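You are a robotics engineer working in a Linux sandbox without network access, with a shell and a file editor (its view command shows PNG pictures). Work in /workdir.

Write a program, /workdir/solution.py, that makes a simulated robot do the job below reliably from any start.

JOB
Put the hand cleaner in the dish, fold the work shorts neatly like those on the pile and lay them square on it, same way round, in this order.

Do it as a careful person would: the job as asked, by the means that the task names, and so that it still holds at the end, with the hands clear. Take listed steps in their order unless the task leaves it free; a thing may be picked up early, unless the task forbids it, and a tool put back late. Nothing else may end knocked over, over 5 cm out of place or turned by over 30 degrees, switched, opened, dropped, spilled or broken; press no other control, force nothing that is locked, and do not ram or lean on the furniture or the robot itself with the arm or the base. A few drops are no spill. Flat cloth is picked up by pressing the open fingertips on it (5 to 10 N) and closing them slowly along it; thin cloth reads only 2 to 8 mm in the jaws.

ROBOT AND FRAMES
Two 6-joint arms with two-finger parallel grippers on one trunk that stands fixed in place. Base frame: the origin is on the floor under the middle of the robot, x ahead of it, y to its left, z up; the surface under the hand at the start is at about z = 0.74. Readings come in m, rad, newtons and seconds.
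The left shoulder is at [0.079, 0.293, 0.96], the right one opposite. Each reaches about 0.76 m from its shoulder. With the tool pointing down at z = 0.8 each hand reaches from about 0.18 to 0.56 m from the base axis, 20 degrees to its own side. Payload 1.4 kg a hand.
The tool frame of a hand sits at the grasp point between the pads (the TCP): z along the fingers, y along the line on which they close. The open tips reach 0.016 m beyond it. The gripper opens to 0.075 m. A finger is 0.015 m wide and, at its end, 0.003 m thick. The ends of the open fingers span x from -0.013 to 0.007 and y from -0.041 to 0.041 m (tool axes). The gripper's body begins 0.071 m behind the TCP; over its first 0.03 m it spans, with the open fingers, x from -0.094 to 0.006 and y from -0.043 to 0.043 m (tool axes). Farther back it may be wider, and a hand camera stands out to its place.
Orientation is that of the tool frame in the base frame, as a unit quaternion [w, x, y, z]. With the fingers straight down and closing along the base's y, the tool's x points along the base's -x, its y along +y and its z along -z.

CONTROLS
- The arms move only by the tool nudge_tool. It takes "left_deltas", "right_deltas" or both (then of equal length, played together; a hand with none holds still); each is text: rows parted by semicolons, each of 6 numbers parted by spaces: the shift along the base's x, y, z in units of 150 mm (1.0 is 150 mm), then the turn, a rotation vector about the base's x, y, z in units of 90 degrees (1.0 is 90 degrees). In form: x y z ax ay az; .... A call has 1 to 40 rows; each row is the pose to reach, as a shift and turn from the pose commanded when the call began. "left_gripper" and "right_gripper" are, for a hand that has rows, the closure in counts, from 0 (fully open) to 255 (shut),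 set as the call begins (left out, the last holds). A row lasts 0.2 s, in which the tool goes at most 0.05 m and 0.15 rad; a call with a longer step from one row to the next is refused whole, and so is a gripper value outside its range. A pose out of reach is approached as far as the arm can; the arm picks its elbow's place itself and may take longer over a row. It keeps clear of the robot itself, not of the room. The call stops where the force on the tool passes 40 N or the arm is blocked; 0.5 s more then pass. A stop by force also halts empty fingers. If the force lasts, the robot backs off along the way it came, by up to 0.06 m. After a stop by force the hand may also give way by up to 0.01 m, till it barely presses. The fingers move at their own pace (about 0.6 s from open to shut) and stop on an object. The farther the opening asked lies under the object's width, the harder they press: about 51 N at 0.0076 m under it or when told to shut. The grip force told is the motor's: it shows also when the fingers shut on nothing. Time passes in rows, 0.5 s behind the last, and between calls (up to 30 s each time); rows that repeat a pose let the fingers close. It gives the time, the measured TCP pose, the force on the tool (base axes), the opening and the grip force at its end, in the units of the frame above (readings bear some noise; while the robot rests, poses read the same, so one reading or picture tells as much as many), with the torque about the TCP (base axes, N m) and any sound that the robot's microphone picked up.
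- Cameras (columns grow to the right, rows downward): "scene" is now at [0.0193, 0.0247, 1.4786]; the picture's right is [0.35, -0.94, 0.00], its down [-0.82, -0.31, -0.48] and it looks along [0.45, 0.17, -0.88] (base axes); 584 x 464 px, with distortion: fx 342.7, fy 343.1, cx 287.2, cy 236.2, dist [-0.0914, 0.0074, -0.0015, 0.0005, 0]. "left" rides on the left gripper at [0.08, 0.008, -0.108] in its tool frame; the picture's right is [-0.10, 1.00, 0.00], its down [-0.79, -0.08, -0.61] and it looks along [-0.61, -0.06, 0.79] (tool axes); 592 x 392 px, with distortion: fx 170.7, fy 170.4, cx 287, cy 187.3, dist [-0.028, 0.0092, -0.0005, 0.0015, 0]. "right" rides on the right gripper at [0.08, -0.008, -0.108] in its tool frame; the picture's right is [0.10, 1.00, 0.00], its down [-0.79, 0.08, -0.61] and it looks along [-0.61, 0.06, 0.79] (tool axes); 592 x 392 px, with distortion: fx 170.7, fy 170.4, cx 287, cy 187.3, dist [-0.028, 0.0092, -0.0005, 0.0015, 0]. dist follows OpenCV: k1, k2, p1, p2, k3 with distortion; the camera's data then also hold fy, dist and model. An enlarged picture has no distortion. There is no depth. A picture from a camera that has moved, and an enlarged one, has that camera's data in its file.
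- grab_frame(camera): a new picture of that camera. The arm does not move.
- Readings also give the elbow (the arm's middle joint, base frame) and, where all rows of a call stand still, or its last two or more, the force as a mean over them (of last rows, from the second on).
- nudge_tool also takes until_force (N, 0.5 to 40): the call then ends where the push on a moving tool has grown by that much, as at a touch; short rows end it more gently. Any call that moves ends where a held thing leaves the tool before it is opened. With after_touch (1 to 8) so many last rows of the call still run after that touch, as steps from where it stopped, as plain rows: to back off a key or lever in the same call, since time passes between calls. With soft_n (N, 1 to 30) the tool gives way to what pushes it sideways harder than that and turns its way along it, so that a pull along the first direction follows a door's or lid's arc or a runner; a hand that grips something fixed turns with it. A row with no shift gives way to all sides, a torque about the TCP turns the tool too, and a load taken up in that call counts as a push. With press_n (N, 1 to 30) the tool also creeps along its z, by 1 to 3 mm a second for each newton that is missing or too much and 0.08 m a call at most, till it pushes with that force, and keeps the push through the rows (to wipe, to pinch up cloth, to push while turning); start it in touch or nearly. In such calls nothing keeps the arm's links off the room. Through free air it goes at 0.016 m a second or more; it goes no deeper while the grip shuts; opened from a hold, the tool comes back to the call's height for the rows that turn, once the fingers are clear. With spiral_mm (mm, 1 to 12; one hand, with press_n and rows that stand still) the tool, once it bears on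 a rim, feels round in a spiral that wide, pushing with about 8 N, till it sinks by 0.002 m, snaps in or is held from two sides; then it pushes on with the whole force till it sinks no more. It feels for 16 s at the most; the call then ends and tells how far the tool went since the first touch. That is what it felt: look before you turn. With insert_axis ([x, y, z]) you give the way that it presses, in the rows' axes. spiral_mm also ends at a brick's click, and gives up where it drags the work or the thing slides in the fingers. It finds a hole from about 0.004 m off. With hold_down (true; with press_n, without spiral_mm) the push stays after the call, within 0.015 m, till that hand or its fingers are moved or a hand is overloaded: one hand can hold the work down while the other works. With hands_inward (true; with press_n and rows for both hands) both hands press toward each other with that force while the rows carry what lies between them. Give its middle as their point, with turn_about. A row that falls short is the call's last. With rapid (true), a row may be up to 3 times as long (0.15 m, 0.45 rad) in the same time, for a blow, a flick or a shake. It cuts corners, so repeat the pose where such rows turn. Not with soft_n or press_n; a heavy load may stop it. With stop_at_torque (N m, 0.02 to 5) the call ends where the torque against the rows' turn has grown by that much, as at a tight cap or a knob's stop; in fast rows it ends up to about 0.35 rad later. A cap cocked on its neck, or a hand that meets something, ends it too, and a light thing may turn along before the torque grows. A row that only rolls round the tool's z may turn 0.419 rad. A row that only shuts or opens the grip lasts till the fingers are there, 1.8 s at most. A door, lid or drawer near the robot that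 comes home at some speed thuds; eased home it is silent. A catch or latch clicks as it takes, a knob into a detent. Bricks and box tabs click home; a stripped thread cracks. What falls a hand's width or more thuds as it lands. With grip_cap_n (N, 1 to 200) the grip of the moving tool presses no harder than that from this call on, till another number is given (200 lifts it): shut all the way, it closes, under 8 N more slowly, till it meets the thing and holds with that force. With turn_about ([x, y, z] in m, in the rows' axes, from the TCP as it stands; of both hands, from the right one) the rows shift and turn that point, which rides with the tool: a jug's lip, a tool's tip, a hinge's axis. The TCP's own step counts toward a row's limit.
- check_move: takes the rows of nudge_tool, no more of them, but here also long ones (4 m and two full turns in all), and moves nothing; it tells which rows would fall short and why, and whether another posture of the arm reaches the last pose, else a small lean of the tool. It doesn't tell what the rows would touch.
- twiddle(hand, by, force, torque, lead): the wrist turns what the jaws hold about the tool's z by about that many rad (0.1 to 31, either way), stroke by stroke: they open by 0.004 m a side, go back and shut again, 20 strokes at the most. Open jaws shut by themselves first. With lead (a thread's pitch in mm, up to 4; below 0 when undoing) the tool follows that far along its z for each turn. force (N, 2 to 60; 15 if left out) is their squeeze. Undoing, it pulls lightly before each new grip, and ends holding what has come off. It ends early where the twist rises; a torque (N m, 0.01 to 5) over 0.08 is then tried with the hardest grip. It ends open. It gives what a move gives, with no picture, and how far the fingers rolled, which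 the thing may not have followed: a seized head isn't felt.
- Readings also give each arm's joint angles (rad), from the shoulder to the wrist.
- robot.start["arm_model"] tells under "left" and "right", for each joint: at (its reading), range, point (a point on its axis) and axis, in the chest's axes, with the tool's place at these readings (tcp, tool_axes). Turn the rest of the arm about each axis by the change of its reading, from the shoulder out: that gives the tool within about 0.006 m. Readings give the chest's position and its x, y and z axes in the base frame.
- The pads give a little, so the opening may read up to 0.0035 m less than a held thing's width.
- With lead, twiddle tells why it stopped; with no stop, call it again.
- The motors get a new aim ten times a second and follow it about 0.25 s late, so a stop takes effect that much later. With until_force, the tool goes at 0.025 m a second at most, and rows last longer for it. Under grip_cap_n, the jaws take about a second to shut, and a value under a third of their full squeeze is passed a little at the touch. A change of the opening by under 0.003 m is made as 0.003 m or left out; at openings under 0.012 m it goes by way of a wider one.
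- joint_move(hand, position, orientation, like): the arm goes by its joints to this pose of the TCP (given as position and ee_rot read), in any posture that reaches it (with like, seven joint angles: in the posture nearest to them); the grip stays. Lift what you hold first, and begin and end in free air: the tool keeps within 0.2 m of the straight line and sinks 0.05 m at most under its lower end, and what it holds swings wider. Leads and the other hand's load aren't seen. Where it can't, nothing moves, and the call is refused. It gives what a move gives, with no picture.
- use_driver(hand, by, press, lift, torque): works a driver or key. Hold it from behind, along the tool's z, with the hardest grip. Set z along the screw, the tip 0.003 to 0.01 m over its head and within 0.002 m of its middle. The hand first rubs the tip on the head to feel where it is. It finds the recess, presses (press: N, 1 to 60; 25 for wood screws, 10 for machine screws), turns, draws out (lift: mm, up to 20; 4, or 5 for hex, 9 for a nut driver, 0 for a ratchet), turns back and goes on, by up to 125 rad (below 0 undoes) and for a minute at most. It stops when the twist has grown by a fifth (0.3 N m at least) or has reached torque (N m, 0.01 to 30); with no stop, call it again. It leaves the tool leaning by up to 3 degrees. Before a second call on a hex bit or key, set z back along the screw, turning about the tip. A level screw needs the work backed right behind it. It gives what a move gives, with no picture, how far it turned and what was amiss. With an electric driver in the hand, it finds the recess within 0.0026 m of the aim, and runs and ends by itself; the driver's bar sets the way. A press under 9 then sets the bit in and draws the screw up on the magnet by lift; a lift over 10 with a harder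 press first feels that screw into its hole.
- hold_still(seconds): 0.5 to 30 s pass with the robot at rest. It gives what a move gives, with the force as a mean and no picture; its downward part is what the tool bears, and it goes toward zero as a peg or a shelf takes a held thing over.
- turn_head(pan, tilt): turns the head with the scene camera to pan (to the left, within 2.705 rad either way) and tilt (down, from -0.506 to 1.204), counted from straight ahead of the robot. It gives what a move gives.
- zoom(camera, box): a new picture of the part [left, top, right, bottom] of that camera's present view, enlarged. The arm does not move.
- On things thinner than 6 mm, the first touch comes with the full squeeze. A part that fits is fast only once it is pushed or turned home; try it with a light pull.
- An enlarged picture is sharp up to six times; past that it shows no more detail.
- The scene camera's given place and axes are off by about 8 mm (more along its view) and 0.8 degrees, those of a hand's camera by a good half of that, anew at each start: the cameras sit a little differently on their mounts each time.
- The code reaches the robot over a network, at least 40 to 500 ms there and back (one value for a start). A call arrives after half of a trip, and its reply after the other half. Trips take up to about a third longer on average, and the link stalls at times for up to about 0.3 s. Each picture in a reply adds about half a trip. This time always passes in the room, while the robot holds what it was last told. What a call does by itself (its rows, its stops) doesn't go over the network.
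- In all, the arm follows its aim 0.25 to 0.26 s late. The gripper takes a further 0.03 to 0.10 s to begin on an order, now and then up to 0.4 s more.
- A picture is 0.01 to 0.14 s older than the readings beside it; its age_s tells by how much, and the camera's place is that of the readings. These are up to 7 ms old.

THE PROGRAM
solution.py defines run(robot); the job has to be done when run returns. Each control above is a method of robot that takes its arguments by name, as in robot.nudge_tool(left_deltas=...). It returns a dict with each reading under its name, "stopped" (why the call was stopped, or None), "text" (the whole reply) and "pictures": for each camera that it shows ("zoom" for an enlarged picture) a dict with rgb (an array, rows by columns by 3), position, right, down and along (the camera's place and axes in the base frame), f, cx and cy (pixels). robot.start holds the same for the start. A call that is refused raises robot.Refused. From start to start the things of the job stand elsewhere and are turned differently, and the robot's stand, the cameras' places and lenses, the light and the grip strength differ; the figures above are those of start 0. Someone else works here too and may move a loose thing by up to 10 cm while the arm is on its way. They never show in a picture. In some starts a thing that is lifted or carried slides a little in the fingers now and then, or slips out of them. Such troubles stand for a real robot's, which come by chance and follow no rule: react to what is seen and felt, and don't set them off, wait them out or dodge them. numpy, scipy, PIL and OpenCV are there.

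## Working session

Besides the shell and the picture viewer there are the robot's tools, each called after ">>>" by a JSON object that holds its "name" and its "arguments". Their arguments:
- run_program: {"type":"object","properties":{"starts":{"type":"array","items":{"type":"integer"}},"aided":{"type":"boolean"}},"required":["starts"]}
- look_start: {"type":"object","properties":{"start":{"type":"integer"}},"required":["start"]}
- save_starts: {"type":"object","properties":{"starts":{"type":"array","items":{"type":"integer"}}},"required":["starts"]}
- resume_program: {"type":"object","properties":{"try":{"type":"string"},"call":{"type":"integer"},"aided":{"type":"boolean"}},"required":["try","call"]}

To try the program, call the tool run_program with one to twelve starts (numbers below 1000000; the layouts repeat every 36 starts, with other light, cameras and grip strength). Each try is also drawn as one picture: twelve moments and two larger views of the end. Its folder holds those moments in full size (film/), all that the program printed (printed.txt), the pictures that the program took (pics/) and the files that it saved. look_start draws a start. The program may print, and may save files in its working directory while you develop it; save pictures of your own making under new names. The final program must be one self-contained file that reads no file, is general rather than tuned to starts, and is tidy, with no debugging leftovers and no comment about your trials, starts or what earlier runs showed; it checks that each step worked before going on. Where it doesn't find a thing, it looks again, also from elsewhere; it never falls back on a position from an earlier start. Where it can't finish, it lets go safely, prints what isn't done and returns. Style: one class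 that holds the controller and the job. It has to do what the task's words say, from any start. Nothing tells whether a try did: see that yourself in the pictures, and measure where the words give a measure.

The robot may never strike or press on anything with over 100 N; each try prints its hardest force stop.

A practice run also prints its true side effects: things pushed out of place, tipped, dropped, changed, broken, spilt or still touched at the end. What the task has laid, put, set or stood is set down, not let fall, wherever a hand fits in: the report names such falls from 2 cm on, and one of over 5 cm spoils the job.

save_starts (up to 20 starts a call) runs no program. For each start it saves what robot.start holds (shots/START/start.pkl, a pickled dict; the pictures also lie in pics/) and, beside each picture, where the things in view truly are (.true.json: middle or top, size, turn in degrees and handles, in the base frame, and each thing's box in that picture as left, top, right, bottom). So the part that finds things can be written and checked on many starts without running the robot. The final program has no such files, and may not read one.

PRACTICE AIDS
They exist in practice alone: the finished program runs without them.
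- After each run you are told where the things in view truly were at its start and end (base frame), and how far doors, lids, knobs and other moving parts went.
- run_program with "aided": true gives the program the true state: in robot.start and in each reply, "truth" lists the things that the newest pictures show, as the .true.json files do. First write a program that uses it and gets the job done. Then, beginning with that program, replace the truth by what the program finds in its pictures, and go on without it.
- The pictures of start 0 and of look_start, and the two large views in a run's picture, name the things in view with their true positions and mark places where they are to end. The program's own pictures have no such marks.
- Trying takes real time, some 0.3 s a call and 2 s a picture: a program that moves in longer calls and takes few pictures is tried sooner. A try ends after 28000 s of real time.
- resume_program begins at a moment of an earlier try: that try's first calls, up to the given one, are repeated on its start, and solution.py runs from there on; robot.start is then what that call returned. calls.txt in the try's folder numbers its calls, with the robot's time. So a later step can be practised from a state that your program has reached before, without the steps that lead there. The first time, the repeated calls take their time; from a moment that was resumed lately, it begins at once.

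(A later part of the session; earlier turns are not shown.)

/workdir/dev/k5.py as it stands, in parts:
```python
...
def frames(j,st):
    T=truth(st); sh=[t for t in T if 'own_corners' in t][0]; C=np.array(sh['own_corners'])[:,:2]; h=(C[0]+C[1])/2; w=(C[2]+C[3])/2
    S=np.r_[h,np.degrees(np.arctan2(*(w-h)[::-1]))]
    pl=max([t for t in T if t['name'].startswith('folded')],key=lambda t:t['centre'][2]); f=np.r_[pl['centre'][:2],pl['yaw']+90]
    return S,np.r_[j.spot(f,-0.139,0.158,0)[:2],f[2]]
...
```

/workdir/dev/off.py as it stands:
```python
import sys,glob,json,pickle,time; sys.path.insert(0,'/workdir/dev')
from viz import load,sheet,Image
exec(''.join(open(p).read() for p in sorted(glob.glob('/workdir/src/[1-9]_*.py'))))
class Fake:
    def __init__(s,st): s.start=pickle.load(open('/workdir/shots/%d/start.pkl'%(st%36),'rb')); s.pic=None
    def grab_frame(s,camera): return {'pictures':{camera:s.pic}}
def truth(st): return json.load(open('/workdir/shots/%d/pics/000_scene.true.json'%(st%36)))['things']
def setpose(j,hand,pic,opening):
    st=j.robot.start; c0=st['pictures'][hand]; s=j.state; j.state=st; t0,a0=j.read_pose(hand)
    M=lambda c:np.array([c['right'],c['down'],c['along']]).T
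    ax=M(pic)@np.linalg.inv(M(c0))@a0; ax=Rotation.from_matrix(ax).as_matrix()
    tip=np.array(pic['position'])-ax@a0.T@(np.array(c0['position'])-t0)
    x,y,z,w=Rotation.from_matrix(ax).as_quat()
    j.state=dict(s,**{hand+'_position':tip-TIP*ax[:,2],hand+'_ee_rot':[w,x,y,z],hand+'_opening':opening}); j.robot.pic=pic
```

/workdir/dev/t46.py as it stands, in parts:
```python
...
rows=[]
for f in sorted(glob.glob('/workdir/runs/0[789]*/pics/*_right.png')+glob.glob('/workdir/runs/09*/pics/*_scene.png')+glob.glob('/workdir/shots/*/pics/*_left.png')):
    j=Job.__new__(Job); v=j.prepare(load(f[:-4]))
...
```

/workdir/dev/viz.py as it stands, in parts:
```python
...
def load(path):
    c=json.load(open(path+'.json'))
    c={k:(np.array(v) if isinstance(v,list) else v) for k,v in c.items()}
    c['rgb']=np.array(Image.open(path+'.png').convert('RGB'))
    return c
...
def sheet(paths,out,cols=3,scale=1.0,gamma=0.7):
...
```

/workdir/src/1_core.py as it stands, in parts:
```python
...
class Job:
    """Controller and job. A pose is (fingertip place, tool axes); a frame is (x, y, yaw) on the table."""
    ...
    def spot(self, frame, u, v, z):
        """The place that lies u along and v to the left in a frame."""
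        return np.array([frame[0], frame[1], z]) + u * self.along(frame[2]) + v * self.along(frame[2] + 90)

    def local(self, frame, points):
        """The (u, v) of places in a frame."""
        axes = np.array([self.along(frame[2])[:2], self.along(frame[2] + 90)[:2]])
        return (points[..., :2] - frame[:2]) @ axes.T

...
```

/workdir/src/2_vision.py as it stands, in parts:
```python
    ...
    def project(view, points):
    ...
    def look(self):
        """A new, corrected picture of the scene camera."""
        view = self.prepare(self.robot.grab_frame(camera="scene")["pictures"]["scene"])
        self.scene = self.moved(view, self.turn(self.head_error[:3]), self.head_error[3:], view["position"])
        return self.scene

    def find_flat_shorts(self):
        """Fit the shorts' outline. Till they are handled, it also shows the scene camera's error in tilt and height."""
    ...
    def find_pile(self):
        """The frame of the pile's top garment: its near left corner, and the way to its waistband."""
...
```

>>> {"name": "run_program", "arguments": {"starts": [20,5,32,7,29,34,21,22], "aided": true}}

```text
start 20: the program ran to its end; ended at 101 s after 81 calls; force stops 0; side effects: none; picture: runs/120_start20/film.png
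truly, at the start (base frame, m): hand cleaner middle [0.306, -0.284, 0.798], turned -89.0 degrees; dish top [0.612, -0.126, 0.744], turned -100.0 degrees; blue work shorts middle [0.418, 0.24, 0.743], its own corners (two of the hem, then the upper outer ends) [[0.164, 0.544, 0.746], [0.197, -0.089, 0.746], [0.67, 0.054, 0.747], [0.649, 0.447, 0.751]], the middle of its top edge [0.66, 0.252, 0.742], 100% lying open; folded blue shorts middle [0.311, -0.328, 0.764], turned -88.0 degrees; folded blue shorts middle [0.291, -0.331, 0.748], turned -91.0 degrees; dish middle [0.612, -0.126, 0.75], turned -100.0 degrees
truly, at the end (base frame, m): hand cleaner middle [0.605, -0.132, 0.77], turned -21.0 degrees; dish top [0.612, -0.126, 0.744], turned -100.0 degrees; blue work shorts middle [0.418, 0.24, 0.743], its own corners (two of the hem, then the upper outer ends) [[0.164, 0.544, 0.746], [0.197, -0.089, 0.746], [0.67, 0.054, 0.747], [0.649, 0.447, 0.751]], the middle of its top edge [0.66, 0.252, 0.742], 100% lying open
 took True 12; !15 rB; !16 rB; !17 rB; !18 rB; !19 rB;planted 207 -378 772
 at 206 -411 772 h18 p-0; took True 49; at 331 -404 772 h-56 p32; took True 66;layout 20 jar True;True

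start 5: the program ran to its end; ended at 87 s after 81 calls; force stops 0; side effects: none; picture: runs/120_start5/film.png
truly, at the start (base frame, m): hand cleaner middle [0.306, -0.27, 0.798], turned -90.0 degrees; dish top [0.568, -0.177, 0.744], turned -89.0 degrees; blue work shorts middle [0.46, 0.252, 0.743], its own corners (two of the hem, then the upper outer ends) [[0.182, 0.534, 0.747], [0.267, -0.095, 0.746], [0.726, 0.088, 0.747], [0.673, 0.477, 0.751]], the middle of its top edge [0.7, 0.284, 0.742], 100% lying open; folded blue shorts middle [0.31, -0.314, 0.764], turned -89.0 degrees; folded blue shorts middle [0.29, -0.317, 0.748], turned -92.0 degrees; dish middle [0.568, -0.177, 0.75], turned -89.0 degrees
truly, at the end (base frame, m): hand cleaner middle [0.572, -0.176, 0.77], turned -61.0 degrees; dish top [0.568, -0.177, 0.744], turned -89.0 degrees; blue work shorts middle [0.46, 0.252, 0.743], its own corners (two of the hem, then the upper outer ends) [[0.182, 0.534, 0.747], [0.267, -0.095, 0.746], [0.726, 0.088, 0.747], [0.673, 0.477, 0.751]], the middle of its top edge [0.7, 0.284, 0.742], 100% lying open; folded blue shorts middle [0.31, -0.314, 0.764], turned -89.0 degrees
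 took True 12;planted 219 -210 772
 at 234 -215 772 h-29 p27; at 264 -238 742 h-78 p27; at 218 -218 765 h-27 p-0; took True 52; at 346 -210 772 h-14 p27; took True 69;layout 5 jar True;True

start 32: the program ran to its end; ended at 87 s after 75 calls; force stops 0; side effects: none; picture: runs/120_start32/film.png
truly, at the start (base frame, m): hand cleaner middle [0.308, -0.231, 0.798], turned -90.0 degrees; dish top [0.552, -0.072, 0.744], turned -53.0 degrees; blue work shorts middle [0.418, 0.29, 0.743], its own corners (two of the hem, then the upper outer ends) [[0.164, 0.594, 0.746], [0.197, -0.039, 0.746], [0.67, 0.104, 0.747], [0.649, 0.497, 0.751]], the middle of its top edge [0.66, 0.302, 0.742], 100% lying open; folded blue shorts middle [0.312, -0.275, 0.764], turned -89.0 degrees; folded blue shorts middle [0.293, -0.278, 0.748], turned -92.0 degrees; dish middle [0.552, -0.072, 0.75], turned -53.0 degrees
truly, at the end (base frame, m): hand cleaner middle [0.556, -0.072, 0.77], turned -47.0 degrees; dish top [0.552, -0.072, 0.744], turned -53.0 degrees; blue work shorts middle [0.418, 0.29, 0.743], its own corners (two of the hem, then the upper outer ends) [[0.164, 0.594, 0.746], [0.197, -0.039, 0.746], [0.67, 0.104, 0.747], [0.649, 0.497, 0.751]], the middle of its top edge [0.66, 0.302, 0.742], 100% lying open
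 took True 12; !15 rB; !16 rB; !17 rB;planted 212 -214 772
 at 211 -212 772 h-25 p-0; took True 44; at 336 -216 772 h-19 p28; took True 61;layout 32 jar True;True

start 7: the program ran to its end; ended at 69 s after 55 calls; force stops 0; side effects: none; picture: runs/120_start7/film.png
truly, at the start (base frame, m): hand cleaner middle [0.321, -0.297, 0.798], turned -94.0 degrees; dish top [0.625, -0.252, 0.744], turned -127.0 degrees; blue work shorts middle [0.418, 0.19, 0.743], its own corners (two of the hem, then the upper outer ends) [[0.164, 0.494, 0.746], [0.197, -0.139, 0.746], [0.67, 0.004, 0.747], [0.649, 0.397, 0.751]], the middle of its top edge [0.66, 0.202, 0.742], 100% lying open; folded blue shorts middle [0.322, -0.341, 0.764], turned -93.0 degrees; folded blue shorts middle [0.302, -0.339, 0.748], turned -95.0 degrees; dish middle [0.625, -0.252, 0.75], turned -127.0 degrees
truly, at the end (base frame, m): hand cleaner middle [0.63, -0.252, 0.77], turned 15.0 degrees; dish top [0.625, -0.252, 0.744], turned -127.0 degrees; blue work shorts middle [0.418, 0.19, 0.743], its own corners (two of the hem, then the upper outer ends) [[0.164, 0.494, 0.746], [0.197, -0.139, 0.746], [0.67, 0.004, 0.747], [0.649, 0.397, 0.751]], the middle of its top edge [0.66, 0.202, 0.742], 100% lying open
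 took True 13;planted 228 -326 772
 at 243 -335 772 h-106 p33; !31 rB; !32 rB; took True 35;layout 7 jar True;True

start 29: the program ran to its end; ended at 83 s after 70 calls; force stops 0; side effects: none; picture: runs/120_start29/film.png
truly, at the start (base frame, m): hand cleaner middle [0.314, -0.305, 0.798], turned -86.0 degrees; dish top [0.666, -0.213, 0.744], turned -82.0 degrees; blue work shorts middle [0.418, 0.19, 0.743], its own corners (two of the hem, then the upper outer ends) [[0.164, 0.494, 0.746], [0.197, -0.139, 0.746], [0.67, 0.004, 0.747], [0.649, 0.397, 0.751]], the middle of its top edge [0.66, 0.202, 0.742], 100% lying open; folded blue shorts middle [0.321, -0.348, 0.764], turned -84.0 degrees; folded blue shorts middle [0.303, -0.349, 0.748], turned -87.0 degrees; dish middle [0.666, -0.213, 0.75], turned -82.0 degrees
truly, at the end (base frame, m): hand cleaner middle [0.67, -0.216, 0.77], turned 50.0 degrees; dish top [0.666, -0.213, 0.744], turned -82.0 degrees; blue work shorts middle [0.418, 0.19, 0.743], its own corners (two of the hem, then the upper outer ends) [[0.164, 0.494, 0.746], [0.197, -0.139, 0.746], [0.67, 0.004, 0.747], [0.649, 0.397, 0.751]], the middle of its top edge [0.66, 0.202, 0.742], 100% lying open
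 took True 13;planted 224 -359 772
 at 217 -365 772 h32 p-0; at 242 -423 765 h-129 p37; took True 52;layout 29 jar True;True

start 34: the program ran to its end; ended at 72 s after 50 calls; force stops 0; side effects: none; picture: runs/120_start34/film.png
truly, at the start (base frame, m): hand cleaner middle [0.321, -0.247, 0.798], turned -91.0 degrees; dish top [0.647, -0.164, 0.744], turned -91.0 degrees; blue work shorts middle [0.443, 0.31, 0.743], its own corners (two of the hem, then the upper outer ends) [[0.159, 0.586, 0.747], [0.258, -0.041, 0.746], [0.713, 0.151, 0.747], [0.651, 0.539, 0.751]], the middle of its top edge [0.682, 0.347, 0.742], 100% lying open; folded blue shorts middle [0.324, -0.291, 0.764], turned -90.0 degrees; folded blue shorts middle [0.305, -0.293, 0.748], turned -93.0 degrees
truly, at the end (base frame, m): hand cleaner middle [0.641, -0.168, 0.77], turned 172.0 degrees; dish top [0.647, -0.164, 0.744], turned -91.0 degrees; blue work shorts middle [0.443, 0.31, 0.743], its own corners (two of the hem, then the upper outer ends) [[0.159, 0.586, 0.747], [0.258, -0.041, 0.746], [0.713, 0.151, 0.747], [0.651, 0.539, 0.751]], the middle of its top edge [0.682, 0.347, 0.742], 100% lying open
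 took True 14;planted 228 -235 772
 at 240 -242 772 h113 p39; !34 rB; took True 37;layout 34 jar True;True

start 21: the program ran to its end; ended at 70 s after 43 calls; force stops 0; side effects: none; picture: runs/120_start21/film.png
truly, at the start (base frame, m): hand cleaner middle [0.312, -0.282, 0.798], turned -88.0 degrees; dish top [0.544, -0.154, 0.744], turned -107.0 degrees; blue work shorts middle [0.418, 0.19, 0.743], its own corners (two of the hem, then the upper outer ends) [[0.164, 0.494, 0.746], [0.197, -0.139, 0.746], [0.67, 0.004, 0.747], [0.649, 0.397, 0.751]], the middle of its top edge [0.66, 0.202, 0.742], 100% lying open; folded blue shorts middle [0.318, -0.326, 0.764], turned -87.0 degrees; folded blue shorts middle [0.299, -0.328, 0.748], turned -90.0 degrees; dish middle [0.544, -0.154, 0.75], turned -107.0 degrees
truly, at the end (base frame, m): hand cleaner middle [0.541, -0.158, 0.77], turned -38.0 degrees; dish top [0.544, -0.154, 0.744], turned -107.0 degrees; blue work shorts middle [0.418, 0.19, 0.743], its own corners (two of the hem, then the upper outer ends) [[0.164, 0.494, 0.746], [0.197, -0.139, 0.746], [0.67, 0.004, 0.747], [0.649, 0.397, 0.751]], the middle of its top edge [0.66, 0.202, 0.742], 100% lying open; folded blue shorts middle [0.318, -0.326, 0.764], turned -87.0 degrees; folded blue shorts middle [0.299, -0.328, 0.748], turned -90.0 degrees
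 took True 12;planted 223 -222 772
 at 240 -243 772 h-37 p25; took True 30;layout 21 jar True;True

start 22: the program ran to its end; ended at 108 s after 76 calls; force stops 0; side effects: none; picture: runs/120_start22/film.png
truly, at the start (base frame, m): hand cleaner middle [0.323, -0.266, 0.798], turned -93.0 degrees; dish top [0.666, -0.165, 0.744], turned -125.0 degrees; blue work shorts middle [0.431, 0.295, 0.743], its own corners (two of the hem, then the upper outer ends) [[0.168, 0.591, 0.746], [0.22, -0.041, 0.746], [0.688, 0.117, 0.747], [0.655, 0.508, 0.751]], the middle of its top edge [0.672, 0.315, 0.742], 100% lying open; folded blue shorts middle [0.324, -0.31, 0.764], turned -92.0 degrees; folded blue shorts middle [0.304, -0.309, 0.748], turned -95.0 degrees; dish middle [0.666, -0.165, 0.75], turned -125.0 degrees
truly, at the end (base frame, m): hand cleaner middle [0.667, -0.168, 0.77], turned -40.0 degrees; dish top [0.666, -0.165, 0.744], turned -125.0 degrees; blue work shorts middle [0.431, 0.295, 0.743], its own corners (two of the hem, then the upper outer ends) [[0.168, 0.591, 0.746], [0.22, -0.041, 0.746], [0.688, 0.117, 0.747], [0.655, 0.508, 0.751]], the middle of its top edge [0.672, 0.315, 0.742], 100% lying open; folded blue shorts middle [0.324, -0.31, 0.764], turned -92.0 degrees
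 took True 12; !17 rB;planted 224 -275 772
 at 224 -299 772 h-55 p-25; took True 45; at 337 -298 772 h-40 p39; took True 62;layout 22 jar True;True
```

```bash
cd /workdir; cp -r src dev/src_120; cat src/*.py > solution.py; python -m py_compile solution.py && wc -l solution.py
```

```text
1060 solution.py
```

>>> {"name": "run_program", "arguments": {"starts": [1000,1001,1002,1003,1004,1005,1006,1007,1008,1009,1010,1011]}}

```text
start 1000: the program ran to its end; ended at 154 s after 108 calls; force stops 0; side effects: none; picture: runs/121_start1000/film.png
truly, at the start (base frame, m): hand cleaner middle [0.365, -0.35, 0.798], turned -90.0 degrees; dish top [0.629, -0.354, 0.744], turned -67.0 degrees; blue work shorts middle [0.468, 0.14, 0.743], its own corners (two of the hem, then the upper outer ends) [[0.214, 0.444, 0.746], [0.247, -0.189, 0.746], [0.72, -0.046, 0.747], [0.699, 0.347, 0.751]], the middle of its top edge [0.71, 0.152, 0.742], 100% lying open; folded blue shorts middle [0.369, -0.394, 0.764], turned -89.0 degrees; folded blue shorts middle [0.349, -0.397, 0.748], turned -91.0 degrees; dish middle [0.629, -0.354, 0.75], turned -67.0 degrees
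truly, at the end (base frame, m): hand cleaner middle [0.632, -0.354, 0.77], turned -59.0 degrees; dish top [0.629, -0.354, 0.744], turned -67.0 degrees; blue work shorts middle [0.357, -0.371, 0.781], its own corners (two of the hem, then the upper outer ends) [[0.412, -0.544, 0.774], [0.444, -0.54, 0.771], [0.512, -0.427, 0.775], [0.493, -0.434, 0.79]], the middle of its top edge [0.505, -0.242, 0.79], 32% lying open; folded blue shorts middle [0.369, -0.394, 0.764], turned -89.0 degrees; folded blue shorts middle [0.349, -0.397, 0.748], turned -91.0 degrees
Done.

start 1001: the program ran to its end; ended at 167 s after 111 calls; force stops 0; side effects: none; picture: runs/121_start1001/film.png
truly, at the start (base frame, m): hand cleaner middle [0.314, -0.305, 0.798], turned -86.0 degrees; dish top [0.666, -0.213, 0.744], turned -82.0 degrees; blue work shorts middle [0.418, 0.19, 0.743], its own corners (two of the hem, then the upper outer ends) [[0.164, 0.494, 0.746], [0.197, -0.139, 0.746], [0.67, 0.004, 0.747], [0.649, 0.397, 0.751]], the middle of its top edge [0.66, 0.202, 0.742], 100% lying open; folded blue shorts middle [0.321, -0.348, 0.764], turned -84.0 degrees; folded blue shorts middle [0.303, -0.349, 0.748], turned -87.0 degrees; dish middle [0.666, -0.213, 0.75], turned -82.0 degrees
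truly, at the end (base frame, m): hand cleaner middle [0.669, -0.212, 0.77], turned -26.0 degrees; dish top [0.666, -0.213, 0.744], turned -82.0 degrees; blue work shorts middle [0.308, -0.324, 0.781], its own corners (two of the hem, then the upper outer ends) [[0.391, -0.491, 0.773], [0.399, -0.493, 0.788], [0.467, -0.369, 0.776], [0.453, -0.363, 0.796]], the middle of its top edge [0.443, -0.177, 0.787], 31% lying open; folded blue shorts middle [0.321, -0.348, 0.764], turned -84.0 degrees
Done.

start 1002: the program ran to its end; ended at 146 s after 102 calls; force stops 0; side effects: none; picture: runs/121_start1002/film.png
truly, at the start (base frame, m): hand cleaner middle [0.328, -0.231, 0.798], turned -88.0 degrees; dish top [0.586, -0.162, 0.744], turned -112.0 degrees; blue work shorts middle [0.418, 0.24, 0.743], its own corners (two of the hem, then the upper outer ends) [[0.164, 0.544, 0.746], [0.197, -0.089, 0.746], [0.67, 0.054, 0.747], [0.649, 0.447, 0.751]], the middle of its top edge [0.66, 0.252, 0.742], 100% lying open; folded blue shorts middle [0.333, -0.275, 0.764], turned -87.0 degrees; folded blue shorts middle [0.314, -0.277, 0.748], turned -90.0 degrees
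truly, at the end (base frame, m): hand cleaner middle [0.594, -0.168, 0.77], turned -48.0 degrees; dish top [0.587, -0.162, 0.744], turned -112.0 degrees; blue work shorts middle [0.319, -0.247, 0.781], its own corners (two of the hem, then the upper outer ends) [[0.382, -0.423, 0.773], [0.42, -0.417, 0.773], [0.457, -0.312, 0.776], [0.456, -0.3, 0.794]], the middle of its top edge [0.456, -0.114, 0.779], 31% lying open; folded blue shorts middle [0.332, -0.275, 0.764], turned -87.0 degrees
Done.

start 1003: the program ran to its end; ended at 147 s after 102 calls; force stops 0; side effects: none; picture: runs/121_start1003/film.png
truly, at the start (base frame, m): hand cleaner middle [0.325, -0.235, 0.798], turned -95.0 degrees; dish top [0.62, -0.064, 0.744], turned -123.0 degrees; blue work shorts middle [0.421, 0.344, 0.743], its own corners (two of the hem, then the upper outer ends) [[0.155, 0.637, 0.746], [0.214, 0.006, 0.746], [0.68, 0.169, 0.747], [0.643, 0.56, 0.751]], the middle of its top edge [0.662, 0.366, 0.742], 100% lying open; folded blue shorts middle [0.326, -0.278, 0.764], turned -94.0 degrees; folded blue shorts middle [0.305, -0.274, 0.748], turned -97.0 degrees; dish middle [0.62, -0.064, 0.75], turned -123.0 degrees
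truly, at the end (base frame, m): hand cleaner middle [0.615, -0.068, 0.77], turned -43.0 degrees; dish top [0.618, -0.064, 0.744], turned -122.0 degrees; blue work shorts middle [0.316, -0.247, 0.781], its own corners (two of the hem, then the upper outer ends) [[0.32, -0.404, 0.773], [0.373, -0.43, 0.777], [0.459, -0.315, 0.774], [0.449, -0.313, 0.795]], the middle of its top edge [0.471, -0.125, 0.789], 31% lying open
Done.

start 1004: the program ran to its end; ended at 172 s after 105 calls; force stops 0; side effects: none; picture: runs/121_start1004/film.png
truly, at the start (base frame, m): hand cleaner middle [0.308, -0.231, 0.798], turned -90.0 degrees; dish top [0.552, -0.072, 0.744], turned -53.0 degrees; blue work shorts middle [0.418, 0.29, 0.743], its own corners (two of the hem, then the upper outer ends) [[0.164, 0.594, 0.746], [0.197, -0.039, 0.746], [0.67, 0.104, 0.747], [0.649, 0.497, 0.751]], the middle of its top edge [0.66, 0.302, 0.742], 100% lying open; folded blue shorts middle [0.312, -0.275, 0.764], turned -89.0 degrees; folded blue shorts middle [0.293, -0.278, 0.748], turned -92.0 degrees; dish middle [0.552, -0.072, 0.75], turned -53.0 degrees
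truly, at the end (base frame, m): hand cleaner middle [0.55, -0.076, 0.77], turned -31.0 degrees; dish top [0.552, -0.072, 0.744], turned -53.0 degrees; blue work shorts middle [0.295, -0.253, 0.781], its own corners (two of the hem, then the upper outer ends) [[0.36, -0.422, 0.773], [0.388, -0.426, 0.773], [0.445, -0.307, 0.777], [0.437, -0.292, 0.796]], the middle of its top edge [0.432, -0.111, 0.778], 31% lying open; folded blue shorts middle [0.312, -0.275, 0.764], turned -89.0 degrees
Done.

start 1005: the program ran to its end; ended at 138 s after 104 calls; force stops 0; side effects: none; picture: runs/121_start1005/film.png
truly, at the start (base frame, m): hand cleaner middle [0.365, -0.256, 0.798], turned -90.0 degrees; dish top [0.639, -0.134, 0.744], turned -94.0 degrees; blue work shorts middle [0.458, 0.296, 0.743], its own corners (two of the hem, then the upper outer ends) [[0.195, 0.592, 0.746], [0.247, -0.04, 0.746], [0.715, 0.118, 0.747], [0.682, 0.509, 0.751]], the middle of its top edge [0.699, 0.315, 0.742], 100% lying open; folded blue shorts middle [0.37, -0.3, 0.764], turned -89.0 degrees; folded blue shorts middle [0.35, -0.303, 0.748], turned -91.0 degrees
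truly, at the end (base frame, m): hand cleaner middle [0.639, -0.132, 0.77], turned -56.0 degrees; dish top [0.639, -0.134, 0.744], turned -94.0 degrees; blue work shorts middle [0.364, -0.276, 0.781], its own corners (two of the hem, then the upper outer ends) [[0.428, -0.466, 0.77], [0.456, -0.446, 0.773], [0.51, -0.316, 0.773], [0.508, -0.326, 0.79]], the middle of its top edge [0.496, -0.132, 0.787], 32% lying open; folded blue shorts middle [0.37, -0.3, 0.764], turned -89.0 degrees
Done.

start 1006: the program ran to its end; ended at 154 s after 102 calls; force stops 0; side effects: none; picture: runs/121_start1006/film.png
truly, at the start (base frame, m): hand cleaner middle [0.321, -0.247, 0.798], turned -91.0 degrees; dish top [0.647, -0.164, 0.744], turned -91.0 degrees; blue work shorts middle [0.443, 0.31, 0.743], its own corners (two of the hem, then the upper outer ends) [[0.159, 0.586, 0.747], [0.258, -0.041, 0.746], [0.713, 0.151, 0.747], [0.651, 0.539, 0.751]], the middle of its top edge [0.682, 0.347, 0.742], 100% lying open; folded blue shorts middle [0.324, -0.291, 0.764], turned -90.0 degrees; folded blue shorts middle [0.305, -0.293, 0.748], turned -93.0 degrees; dish middle [0.647, -0.164, 0.75], turned -91.0 degrees
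truly, at the end (base frame, m): hand cleaner middle [0.648, -0.167, 0.77], turned -47.0 degrees; dish top [0.647, -0.164, 0.744], turned -91.0 degrees; blue work shorts middle [0.312, -0.272, 0.781], its own corners (two of the hem, then the upper outer ends) [[0.374, -0.455, 0.767], [0.39, -0.454, 0.776], [0.468, -0.317, 0.775], [0.461, -0.317, 0.792]], the middle of its top edge [0.452, -0.128, 0.788], 31% lying open; folded blue shorts middle [0.324, -0.291, 0.764], turned -90.0 degrees
Done.

start 1007: the program ran to its end; ended at 159 s after 104 calls; force stops 0; side effects: none; picture: runs/121_start1007/film.png
truly, at the start (base frame, m): hand cleaner middle [0.429, -0.265, 0.798], turned -93.0 degrees; blue work shorts middle [0.518, 0.24, 0.743], its own corners (two of the hem, then the upper outer ends) [[0.264, 0.544, 0.746], [0.297, -0.089, 0.746], [0.77, 0.054, 0.747], [0.749, 0.447, 0.751]], the middle of its top edge [0.76, 0.253, 0.742], 100% lying open; folded blue shorts middle [0.431, -0.309, 0.764], turned -92.0 degrees; folded blue shorts middle [0.411, -0.308, 0.748], turned -94.0 degrees
truly, at the end (base frame, m): hand cleaner middle [0.761, -0.184, 0.77], turned -87.0 degrees; dish top [0.759, -0.184, 0.744], turned -57.0 degrees; blue work shorts middle [0.411, -0.283, 0.78], its own corners (two of the hem, then the upper outer ends) [[0.441, -0.469, 0.772], [0.484, -0.462, 0.774], [0.554, -0.362, 0.777], [0.561, -0.332, 0.792]], the middle of its top edge [0.569, -0.164, 0.779], 32% lying open; folded blue shorts middle [0.431, -0.309, 0.764], turned -92.0 degrees
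Done.

start 1008: the program ran to its end; ended at 151 s after 104 calls; force stops 0; side effects: none; picture: runs/121_start1008/film.png
truly, at the start (base frame, m): hand cleaner middle [0.409, -0.25, 0.798], turned -87.0 degrees; dish top [0.661, -0.146, 0.744], turned -82.0 degrees; blue work shorts middle [0.5, 0.342, 0.743], its own corners (two of the hem, then the upper outer ends) [[0.238, 0.639, 0.746], [0.288, 0.007, 0.746], [0.756, 0.163, 0.747], [0.725, 0.554, 0.751]], the middle of its top edge [0.741, 0.361, 0.742], 100% lying open; folded blue shorts middle [0.416, -0.293, 0.764], turned -86.0 degrees; folded blue shorts middle [0.397, -0.294, 0.748], turned -88.0 degrees; dish middle [0.661, -0.146, 0.75], turned -82.0 degrees
truly, at the end (base frame, m): hand cleaner middle [0.659, -0.146, 0.77], turned -76.0 degrees; dish top [0.661, -0.146, 0.744], turned -82.0 degrees; blue work shorts middle [0.407, -0.272, 0.781], its own corners (two of the hem, then the upper outer ends) [[0.413, -0.439, 0.774], [0.471, -0.464, 0.773], [0.561, -0.303, 0.774], [0.554, -0.313, 0.791]], the middle of its top edge [0.538, -0.12, 0.789], 32% lying open; folded blue shorts middle [0.416, -0.293, 0.764], turned -86.0 degrees
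Done.

start 1009: the program ran to its end; ended at 176 s after 105 calls; force stops 0; side effects: none; picture: runs/121_start1009/film.png
truly, at the start (base frame, m): hand cleaner middle [0.359, -0.243, 0.798], turned -92.0 degrees; dish top [0.721, -0.102, 0.744], turned -60.0 degrees; blue work shorts middle [0.468, 0.29, 0.743], its own corners (two of the hem, then the upper outer ends) [[0.214, 0.594, 0.746], [0.247, -0.039, 0.746], [0.72, 0.104, 0.747], [0.699, 0.497, 0.751]], the middle of its top edge [0.71, 0.302, 0.742], 100% lying open; folded blue shorts middle [0.362, -0.287, 0.764], turned -90.0 degrees; folded blue shorts middle [0.342, -0.288, 0.748], turned -93.0 degrees; dish middle [0.721, -0.102, 0.75], turned -60.0 degrees
truly, at the end (base frame, m): hand cleaner middle [0.72, -0.109, 0.77], turned -61.0 degrees; dish top [0.721, -0.102, 0.744], turned -60.0 degrees; blue work shorts middle [0.352, -0.26, 0.781], its own corners (two of the hem, then the upper outer ends) [[0.397, -0.437, 0.773], [0.418, -0.442, 0.777], [0.483, -0.333, 0.774], [0.482, -0.328, 0.794]], the middle of its top edge [0.501, -0.14, 0.788], 30% lying open; folded blue shorts middle [0.362, -0.287, 0.764], turned -90.0 degrees; folded blue shorts middle [0.342, -0.288, 0.748], turned -93.0 degrees
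Done.

start 1010: the program ran to its end; ended at 161 s after 114 calls; force stops 0; side effects: none; picture: runs/121_start1010/film.png
truly, at the start (base frame, m): hand cleaner middle [0.371, -0.301, 0.798], turned -89.0 degrees; dish top [0.72, -0.162, 0.744], turned -78.0 degrees; blue work shorts middle [0.468, 0.24, 0.743], its own corners (two of the hem, then the upper outer ends) [[0.214, 0.544, 0.746], [0.247, -0.089, 0.746], [0.72, 0.054, 0.747], [0.699, 0.447, 0.751]], the middle of its top edge [0.71, 0.252, 0.742], 100% lying open; folded blue shorts middle [0.376, -0.344, 0.764], turned -88.0 degrees; folded blue shorts middle [0.356, -0.347, 0.748], turned -90.0 degrees
truly, at the end (base frame, m): hand cleaner middle [0.72, -0.162, 0.77], turned -54.0 degrees; dish top [0.72, -0.162, 0.744], turned -78.0 degrees; blue work shorts middle [0.363, -0.322, 0.781], its own corners (two of the hem, then the upper outer ends) [[0.453, -0.479, 0.774], [0.465, -0.475, 0.787], [0.516, -0.373, 0.774], [0.5, -0.382, 0.788]], the middle of its top edge [0.498, -0.19, 0.793], 30% lying open; folded blue shorts middle [0.376, -0.344, 0.764], turned -88.0 degrees; folded blue shorts middle [0.356, -0.347, 0.748], turned -90.0 degrees
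Done.

start 1011: the program ran to its end; ended at 146 s after 104 calls; force stops 0; side effects: none; picture: runs/121_start1011/film.png
truly, at the start (base frame, m): hand cleaner middle [0.367, -0.229, 0.798], turned -87.0 degrees; dish top [0.697, -0.221, 0.744], turned -113.0 degrees; blue work shorts middle [0.468, 0.24, 0.743], its own corners (two of the hem, then the upper outer ends) [[0.214, 0.544, 0.746], [0.247, -0.089, 0.746], [0.72, 0.054, 0.747], [0.699, 0.447, 0.751]], the middle of its top edge [0.71, 0.252, 0.742], 100% lying open; folded blue shorts middle [0.373, -0.272, 0.764], turned -86.0 degrees; folded blue shorts middle [0.355, -0.273, 0.748], turned -88.0 degrees
truly, at the end (base frame, m): hand cleaner middle [0.698, -0.224, 0.77], turned -72.0 degrees; dish top [0.697, -0.221, 0.744], turned -113.0 degrees; blue work shorts middle [0.366, -0.252, 0.781], its own corners (two of the hem, then the upper outer ends) [[0.452, -0.418, 0.768], [0.465, -0.422, 0.774], [0.513, -0.301, 0.775], [0.499, -0.312, 0.791]], the middle of its top edge [0.5, -0.118, 0.791], 31% lying open; folded blue shorts middle [0.373, -0.272, 0.764], turned -86.0 degrees
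Done.
```

```bash
cd /workdir/dev; cat > meas.py <<'EOF'
"""stdin: start pile_x pile_y pile_yaw  hem1(x y) hem2(x y) waist1(x y) waist2(x y) neck(x y), in mm"""
import sys,numpy as np
for l in sys.stdin:
    if not l.strip(): continue
    a=np.array(l.split(),float); y=np.radians(a[3]+90); R=np.array([[np.cos(y),np.sin(y)],[-np.sin(y),np.cos(y)]])
    L=(a[4:].reshape(-1,2)-a[1:3])@R.T+[139,-158]
    right=min(L[:2,1]); f=lambda p:'%4d %4d'%tuple(np.round(p))
    print(int(a[0]),'hems',f(L[0]),'/',f(L[1]),'waists',f(L[3]),'/',f(L[2]),'neck',f(L[4]),' width>=%d'%(L[4,1]-right),'far %d'%L[2:,0].max())
EOF
python meas.py <<'EOF'
1000 369 -394 -89 412 -544 444 -540 512 -427 493 -434 505 -242
1001 321 -348 -84 391 -491 399 -493 467 -369 453 -363 443 -177
1002 333 -275 -87 382 -423 420 -417 457 -312 456 -300 456 -114
1003 326 -278 -94 320 -404 373 -430 459 -315 449 -313 471 -125
1004 312 -275 -89 360 -422 388 -426 445 -307 437 -292 432 -111
1005 370 -300 -89 428 -466 456 -446 510 -316 508 -326 496 -132
1006 324 -291 -90 374 -455 390 -454 468 -317 461 -317 452 -128
1007 431 -309 -92 441 -469 484 -462 554 -362 561 -332 569 -164
1008 416 -293 -86 413 -439 471 -464 561 -303 554 -313 538 -120
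1009 362 -287 -90 397 -437 418 -442 483 -333 482 -328 501 -140
1010 376 -344 -88 453 -479 465 -475 516 -373 500 -382 498 -190
1011 373 -272 -86 452 -418 465 -422 513 -301 499 -312 500 -118
EOF
cat res.py; python res.py 121 -1: 4 0.9
```

```text
1000 hems  179 -309 /  211 -305 waists  262 -200 /  281 -193 neck  278   -8  width>=300 far 281
1001 hems  194 -308 /  201 -310 waists  269 -187 /  282 -194 neck  278   -1  width>=309 far 282
1002 hems  180 -308 /  218 -304 waists  261 -189 /  261 -201 neck  270   -4  width>=304 far 270
1003 hems  142 -284 /  196 -306 waists  264 -184 /  274 -186 neck  273    5  width>=311 far 274
1004 hems  184 -306 /  212 -310 waists  264 -177 /  271 -192 neck  262    4  width>=314 far 271
1005 hems  194 -325 /  222 -305 waists  277 -186 /  279 -176 neck  268    8  width>=332 far 278
1006 hems  189 -322 /  205 -321 waists  276 -184 /  283 -184 neck  267    5  width>=327 far 283
1007 hems  155 -318 /  197 -309 waists  270 -176 /  264 -207 neck  272   -8  width>=309 far 271
1008 hems  126 -303 /  182 -332 waists  275 -188 /  283 -178 neck  273    6  width>=338 far 282
1009 hems  174 -308 /  195 -313 waists  259 -199 /  260 -204 neck  278  -11  width>=302 far 278
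1010 hems  211 -296 /  223 -292 waists  262 -200 /  278 -192 neck  266   -8  width>=287 far 277
1011 hems  208 -309 /  220 -314 waists  262 -207 /  277 -197 neck  276  -13  width>=300 far 276
# top views of the last zoom of each try in the true pile frame: res.py prefix [index]
import sys,glob,os,pickle,re; sys.path.insert(0,'/workdir/dev')
from off import *
from viz import proj
from k5 import frames
def topview(d,path,z=0.785,res=0.001):
    st=int(re.search(r'start(\d+)',d).group(1)); j=Job(Fake(st)); S,P=frames(j,st)
    c=load(path[:-4]); pk=sorted(glob.glob(d+'/*.pkl'))
    if pk:
        e=pickle.load(open(pk[0],'rb'))['head_error']; c=j.moved(c,j.turn(e[:3]),e[3:],c['position'])
    U,V=np.meshgrid(np.arange(0.36,-0.06,-res),np.arange(0.06,-0.38,-res),indexing='ij')
    uv=proj(c,j.spot(P,U[...,None],V[...,None],z)).astype(np.float32)
    im=cv2.remap(c['rgb'],uv[...,0],uv[...,1],cv2.INTER_LINEAR); im=(255*(im/255.)**0.65).astype(np.uint8)
    q=lambda u,v:(int((0.06-v)/res),int((0.36-u)/res))
    cv2.rectangle(im,q(0,0),q(0.278,-0.317),(255,255,0),1)
    cv2.putText(im,d.split('/')[-1],(4,14),0,0.5,(255,0,0),1)
    return im
if __name__=='__main__':
    ds=[d for p in sys.argv[1].split(',') for d in sorted(glob.glob('/workdir/runs/%s*'%p),key=os.path.getmtime)]; sel=sys.argv[2] if len(sys.argv)>2 else '-1:'
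    ims=[topview(d,p) for d in ds for p in eval('sorted(glob.glob(d+"/pics/*zoom.png"))[%s]'%sel)]
    sheet(ims,'/workdir/pics/a.png',min(len(ims),int(sys.argv[3]) if len(sys.argv)>3 else 4),float(sys.argv[4]) if len(sys.argv)>4 else 1.0)Traceback (most recent call last):
  File "/workdir/dev/res.py", line 21, in <module>
    sheet(ims,'/workdir/pics/a.png',min(len(ims),int(sys.argv[3]) if len(sys.argv)>3 else 4),float(sys.argv[4]) if len(sys.argv)>4 else 1.0)
    ~~~~~^^^^^^^^^^^^^^^^^^^^^^^^^^^^^^^^^^^^^^^^^^^^^^^^^^^^^^^^^^^^^^^^^^^^^^^^^^^^^^^^^^^^^^^^^^^^^^^^^^^^^^^^^^^^^^^^^^^^^^^^^^^^^^^^^^^
  File "/workdir/dev/viz.py", line 36, in sheet
    h=max(i.shape[0] for i in ims); w=max(i.shape[1] for i in ims)
ValueError: max() iterable argument is empty
```

```bash
cd /workdir/dev; ls ../runs/121_start1010/film ../runs/121_start1010/pics | tr '\n' ' '; python -c "
from PIL import Image; import glob
for p in sorted(glob.glob('/workdir/runs/121_start1010/film/*')): print(p[-20:],Image.open(p).size)" | tail -4
```

```text
../runs/121_start1010/film: 00_0s.png 01_15s.png 02_36s.png 03_42s.png 04_59s.png 05_77s.png 06_89s.png 07_99s.png 08_123s.png 09_134s.png 10_147s.png 11_161s.png  ../runs/121_start1010/pics: 000_left.json 000_left.png 000_right.json 000_right.png 000_scene.json 000_scene.png 003_scene.json 003_scene.png 007_right.json 007_right.png 010_right.json 010_right.png 013_right.json 013_right.png 016_right.json 016_right.png 023_right.json 023_right.png 034_scene.json 034_scene.png 036_left.json 036_left.png 041_left.json 041_left.png 042_right.json 042_right.png 047_scene.json 047_scene.png 048_left.json 048_left.png 063_scene.json 063_scene.png 067_scene.json 067_scene.png 075_scene.json 075_scene.png 078_scene.json 078_scene.png 107_scene.json 107_scene.png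 113_scene.json 113_scene.png 119_scene.json 119_scene.png 133_scene.json 133_scene.png 010/film/08_123s.png (640, 400)
010/film/09_134s.png (640, 400)
010/film/10_147s.png (640, 400)
010/film/11_161s.png (640, 400)
```

View /workdir/runs/121_start1010/film.png

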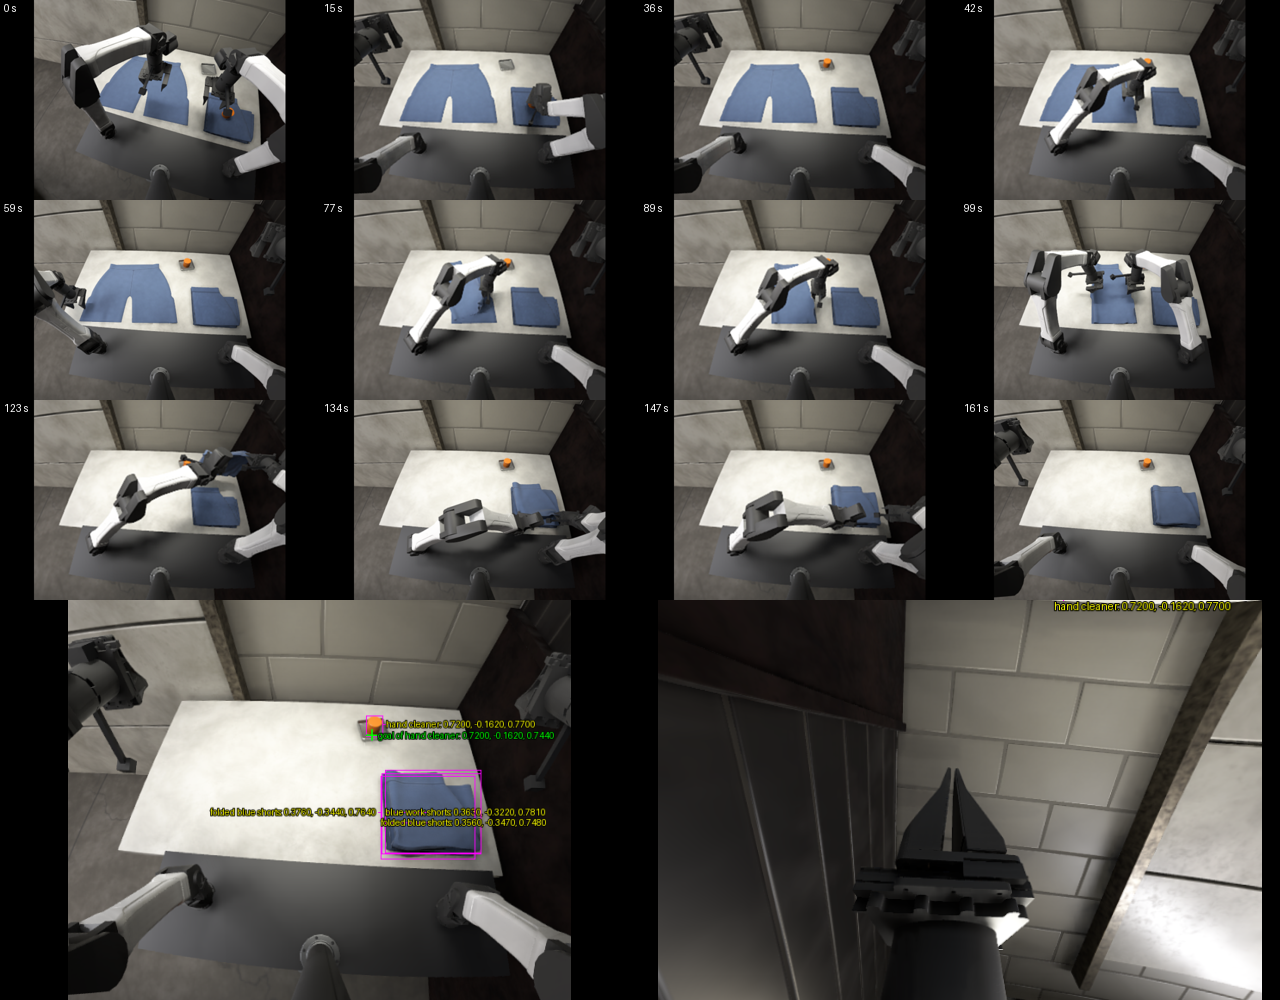

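```bash
cd /workdir/dev; cat > fin.py <<'EOF'
# top views of the last scene picture of each unaided try in the true pile frame, with the outline's extents
import sys,glob,os,re; sys.path.insert(0,'/workdir/dev')
from off import *
from k5 import frames
def one(d,z=0.785,res=0.001):
    st=int(re.search(r'start(\d+)',d).group(1)); j=Job(Fake(st)); S,P=frames(j,st%36)
    ps=sorted(glob.glob(d+'/pics/*_scene.png'))
    j.robot.pic=load(ps[1][:-4]); j.look(); j.find_flat_shorts(); j.find_pile(); off=j.local(P,j.pile[None,:2])[0]
    j.robot.pic=load(ps[-1][:-4]); c=j.look()
    U,V=np.meshgrid(np.arange(0.34,-0.05,-res),np.arange(0.05,-0.37,-res),indexing='ij')
    F=np.r_[j.pile[:2],P[2]] if SEEN else P
    uv=j.project(c,j.spot(F,U[...,None],V[...,None],z)).astype(np.float32)
    im=cv2.remap(c['rgb'],uv[...,0],uv[...,1],cv2.INTER_CUBIC); im=(255*(im/255.)**0.65).astype(np.uint8)
    q=lambda u,v:(int((0.05-v)/res),int((0.34-u)/res))
    cv2.rectangle(im,q(0,0),q(0.278,-0.317),(255,255,0),1)
    cv2.putText(im,'%d  (%d %d)'%(st,*(off*1000)),(4,14),0,0.5,(255,0,0),1)
    return im
SEEN=False
if __name__=='__main__':
    ds=[d for p in sys.argv[1].split(',') for d in sorted(glob.glob('/workdir/runs/%s*'%p))]
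    sheet([one(d) for d in ds],'/workdir/pics/a.png',4,float(sys.argv[2]) if len(sys.argv)>2 else 1.0)
EOF
python fin.py 121
```

```text
(no output)
```

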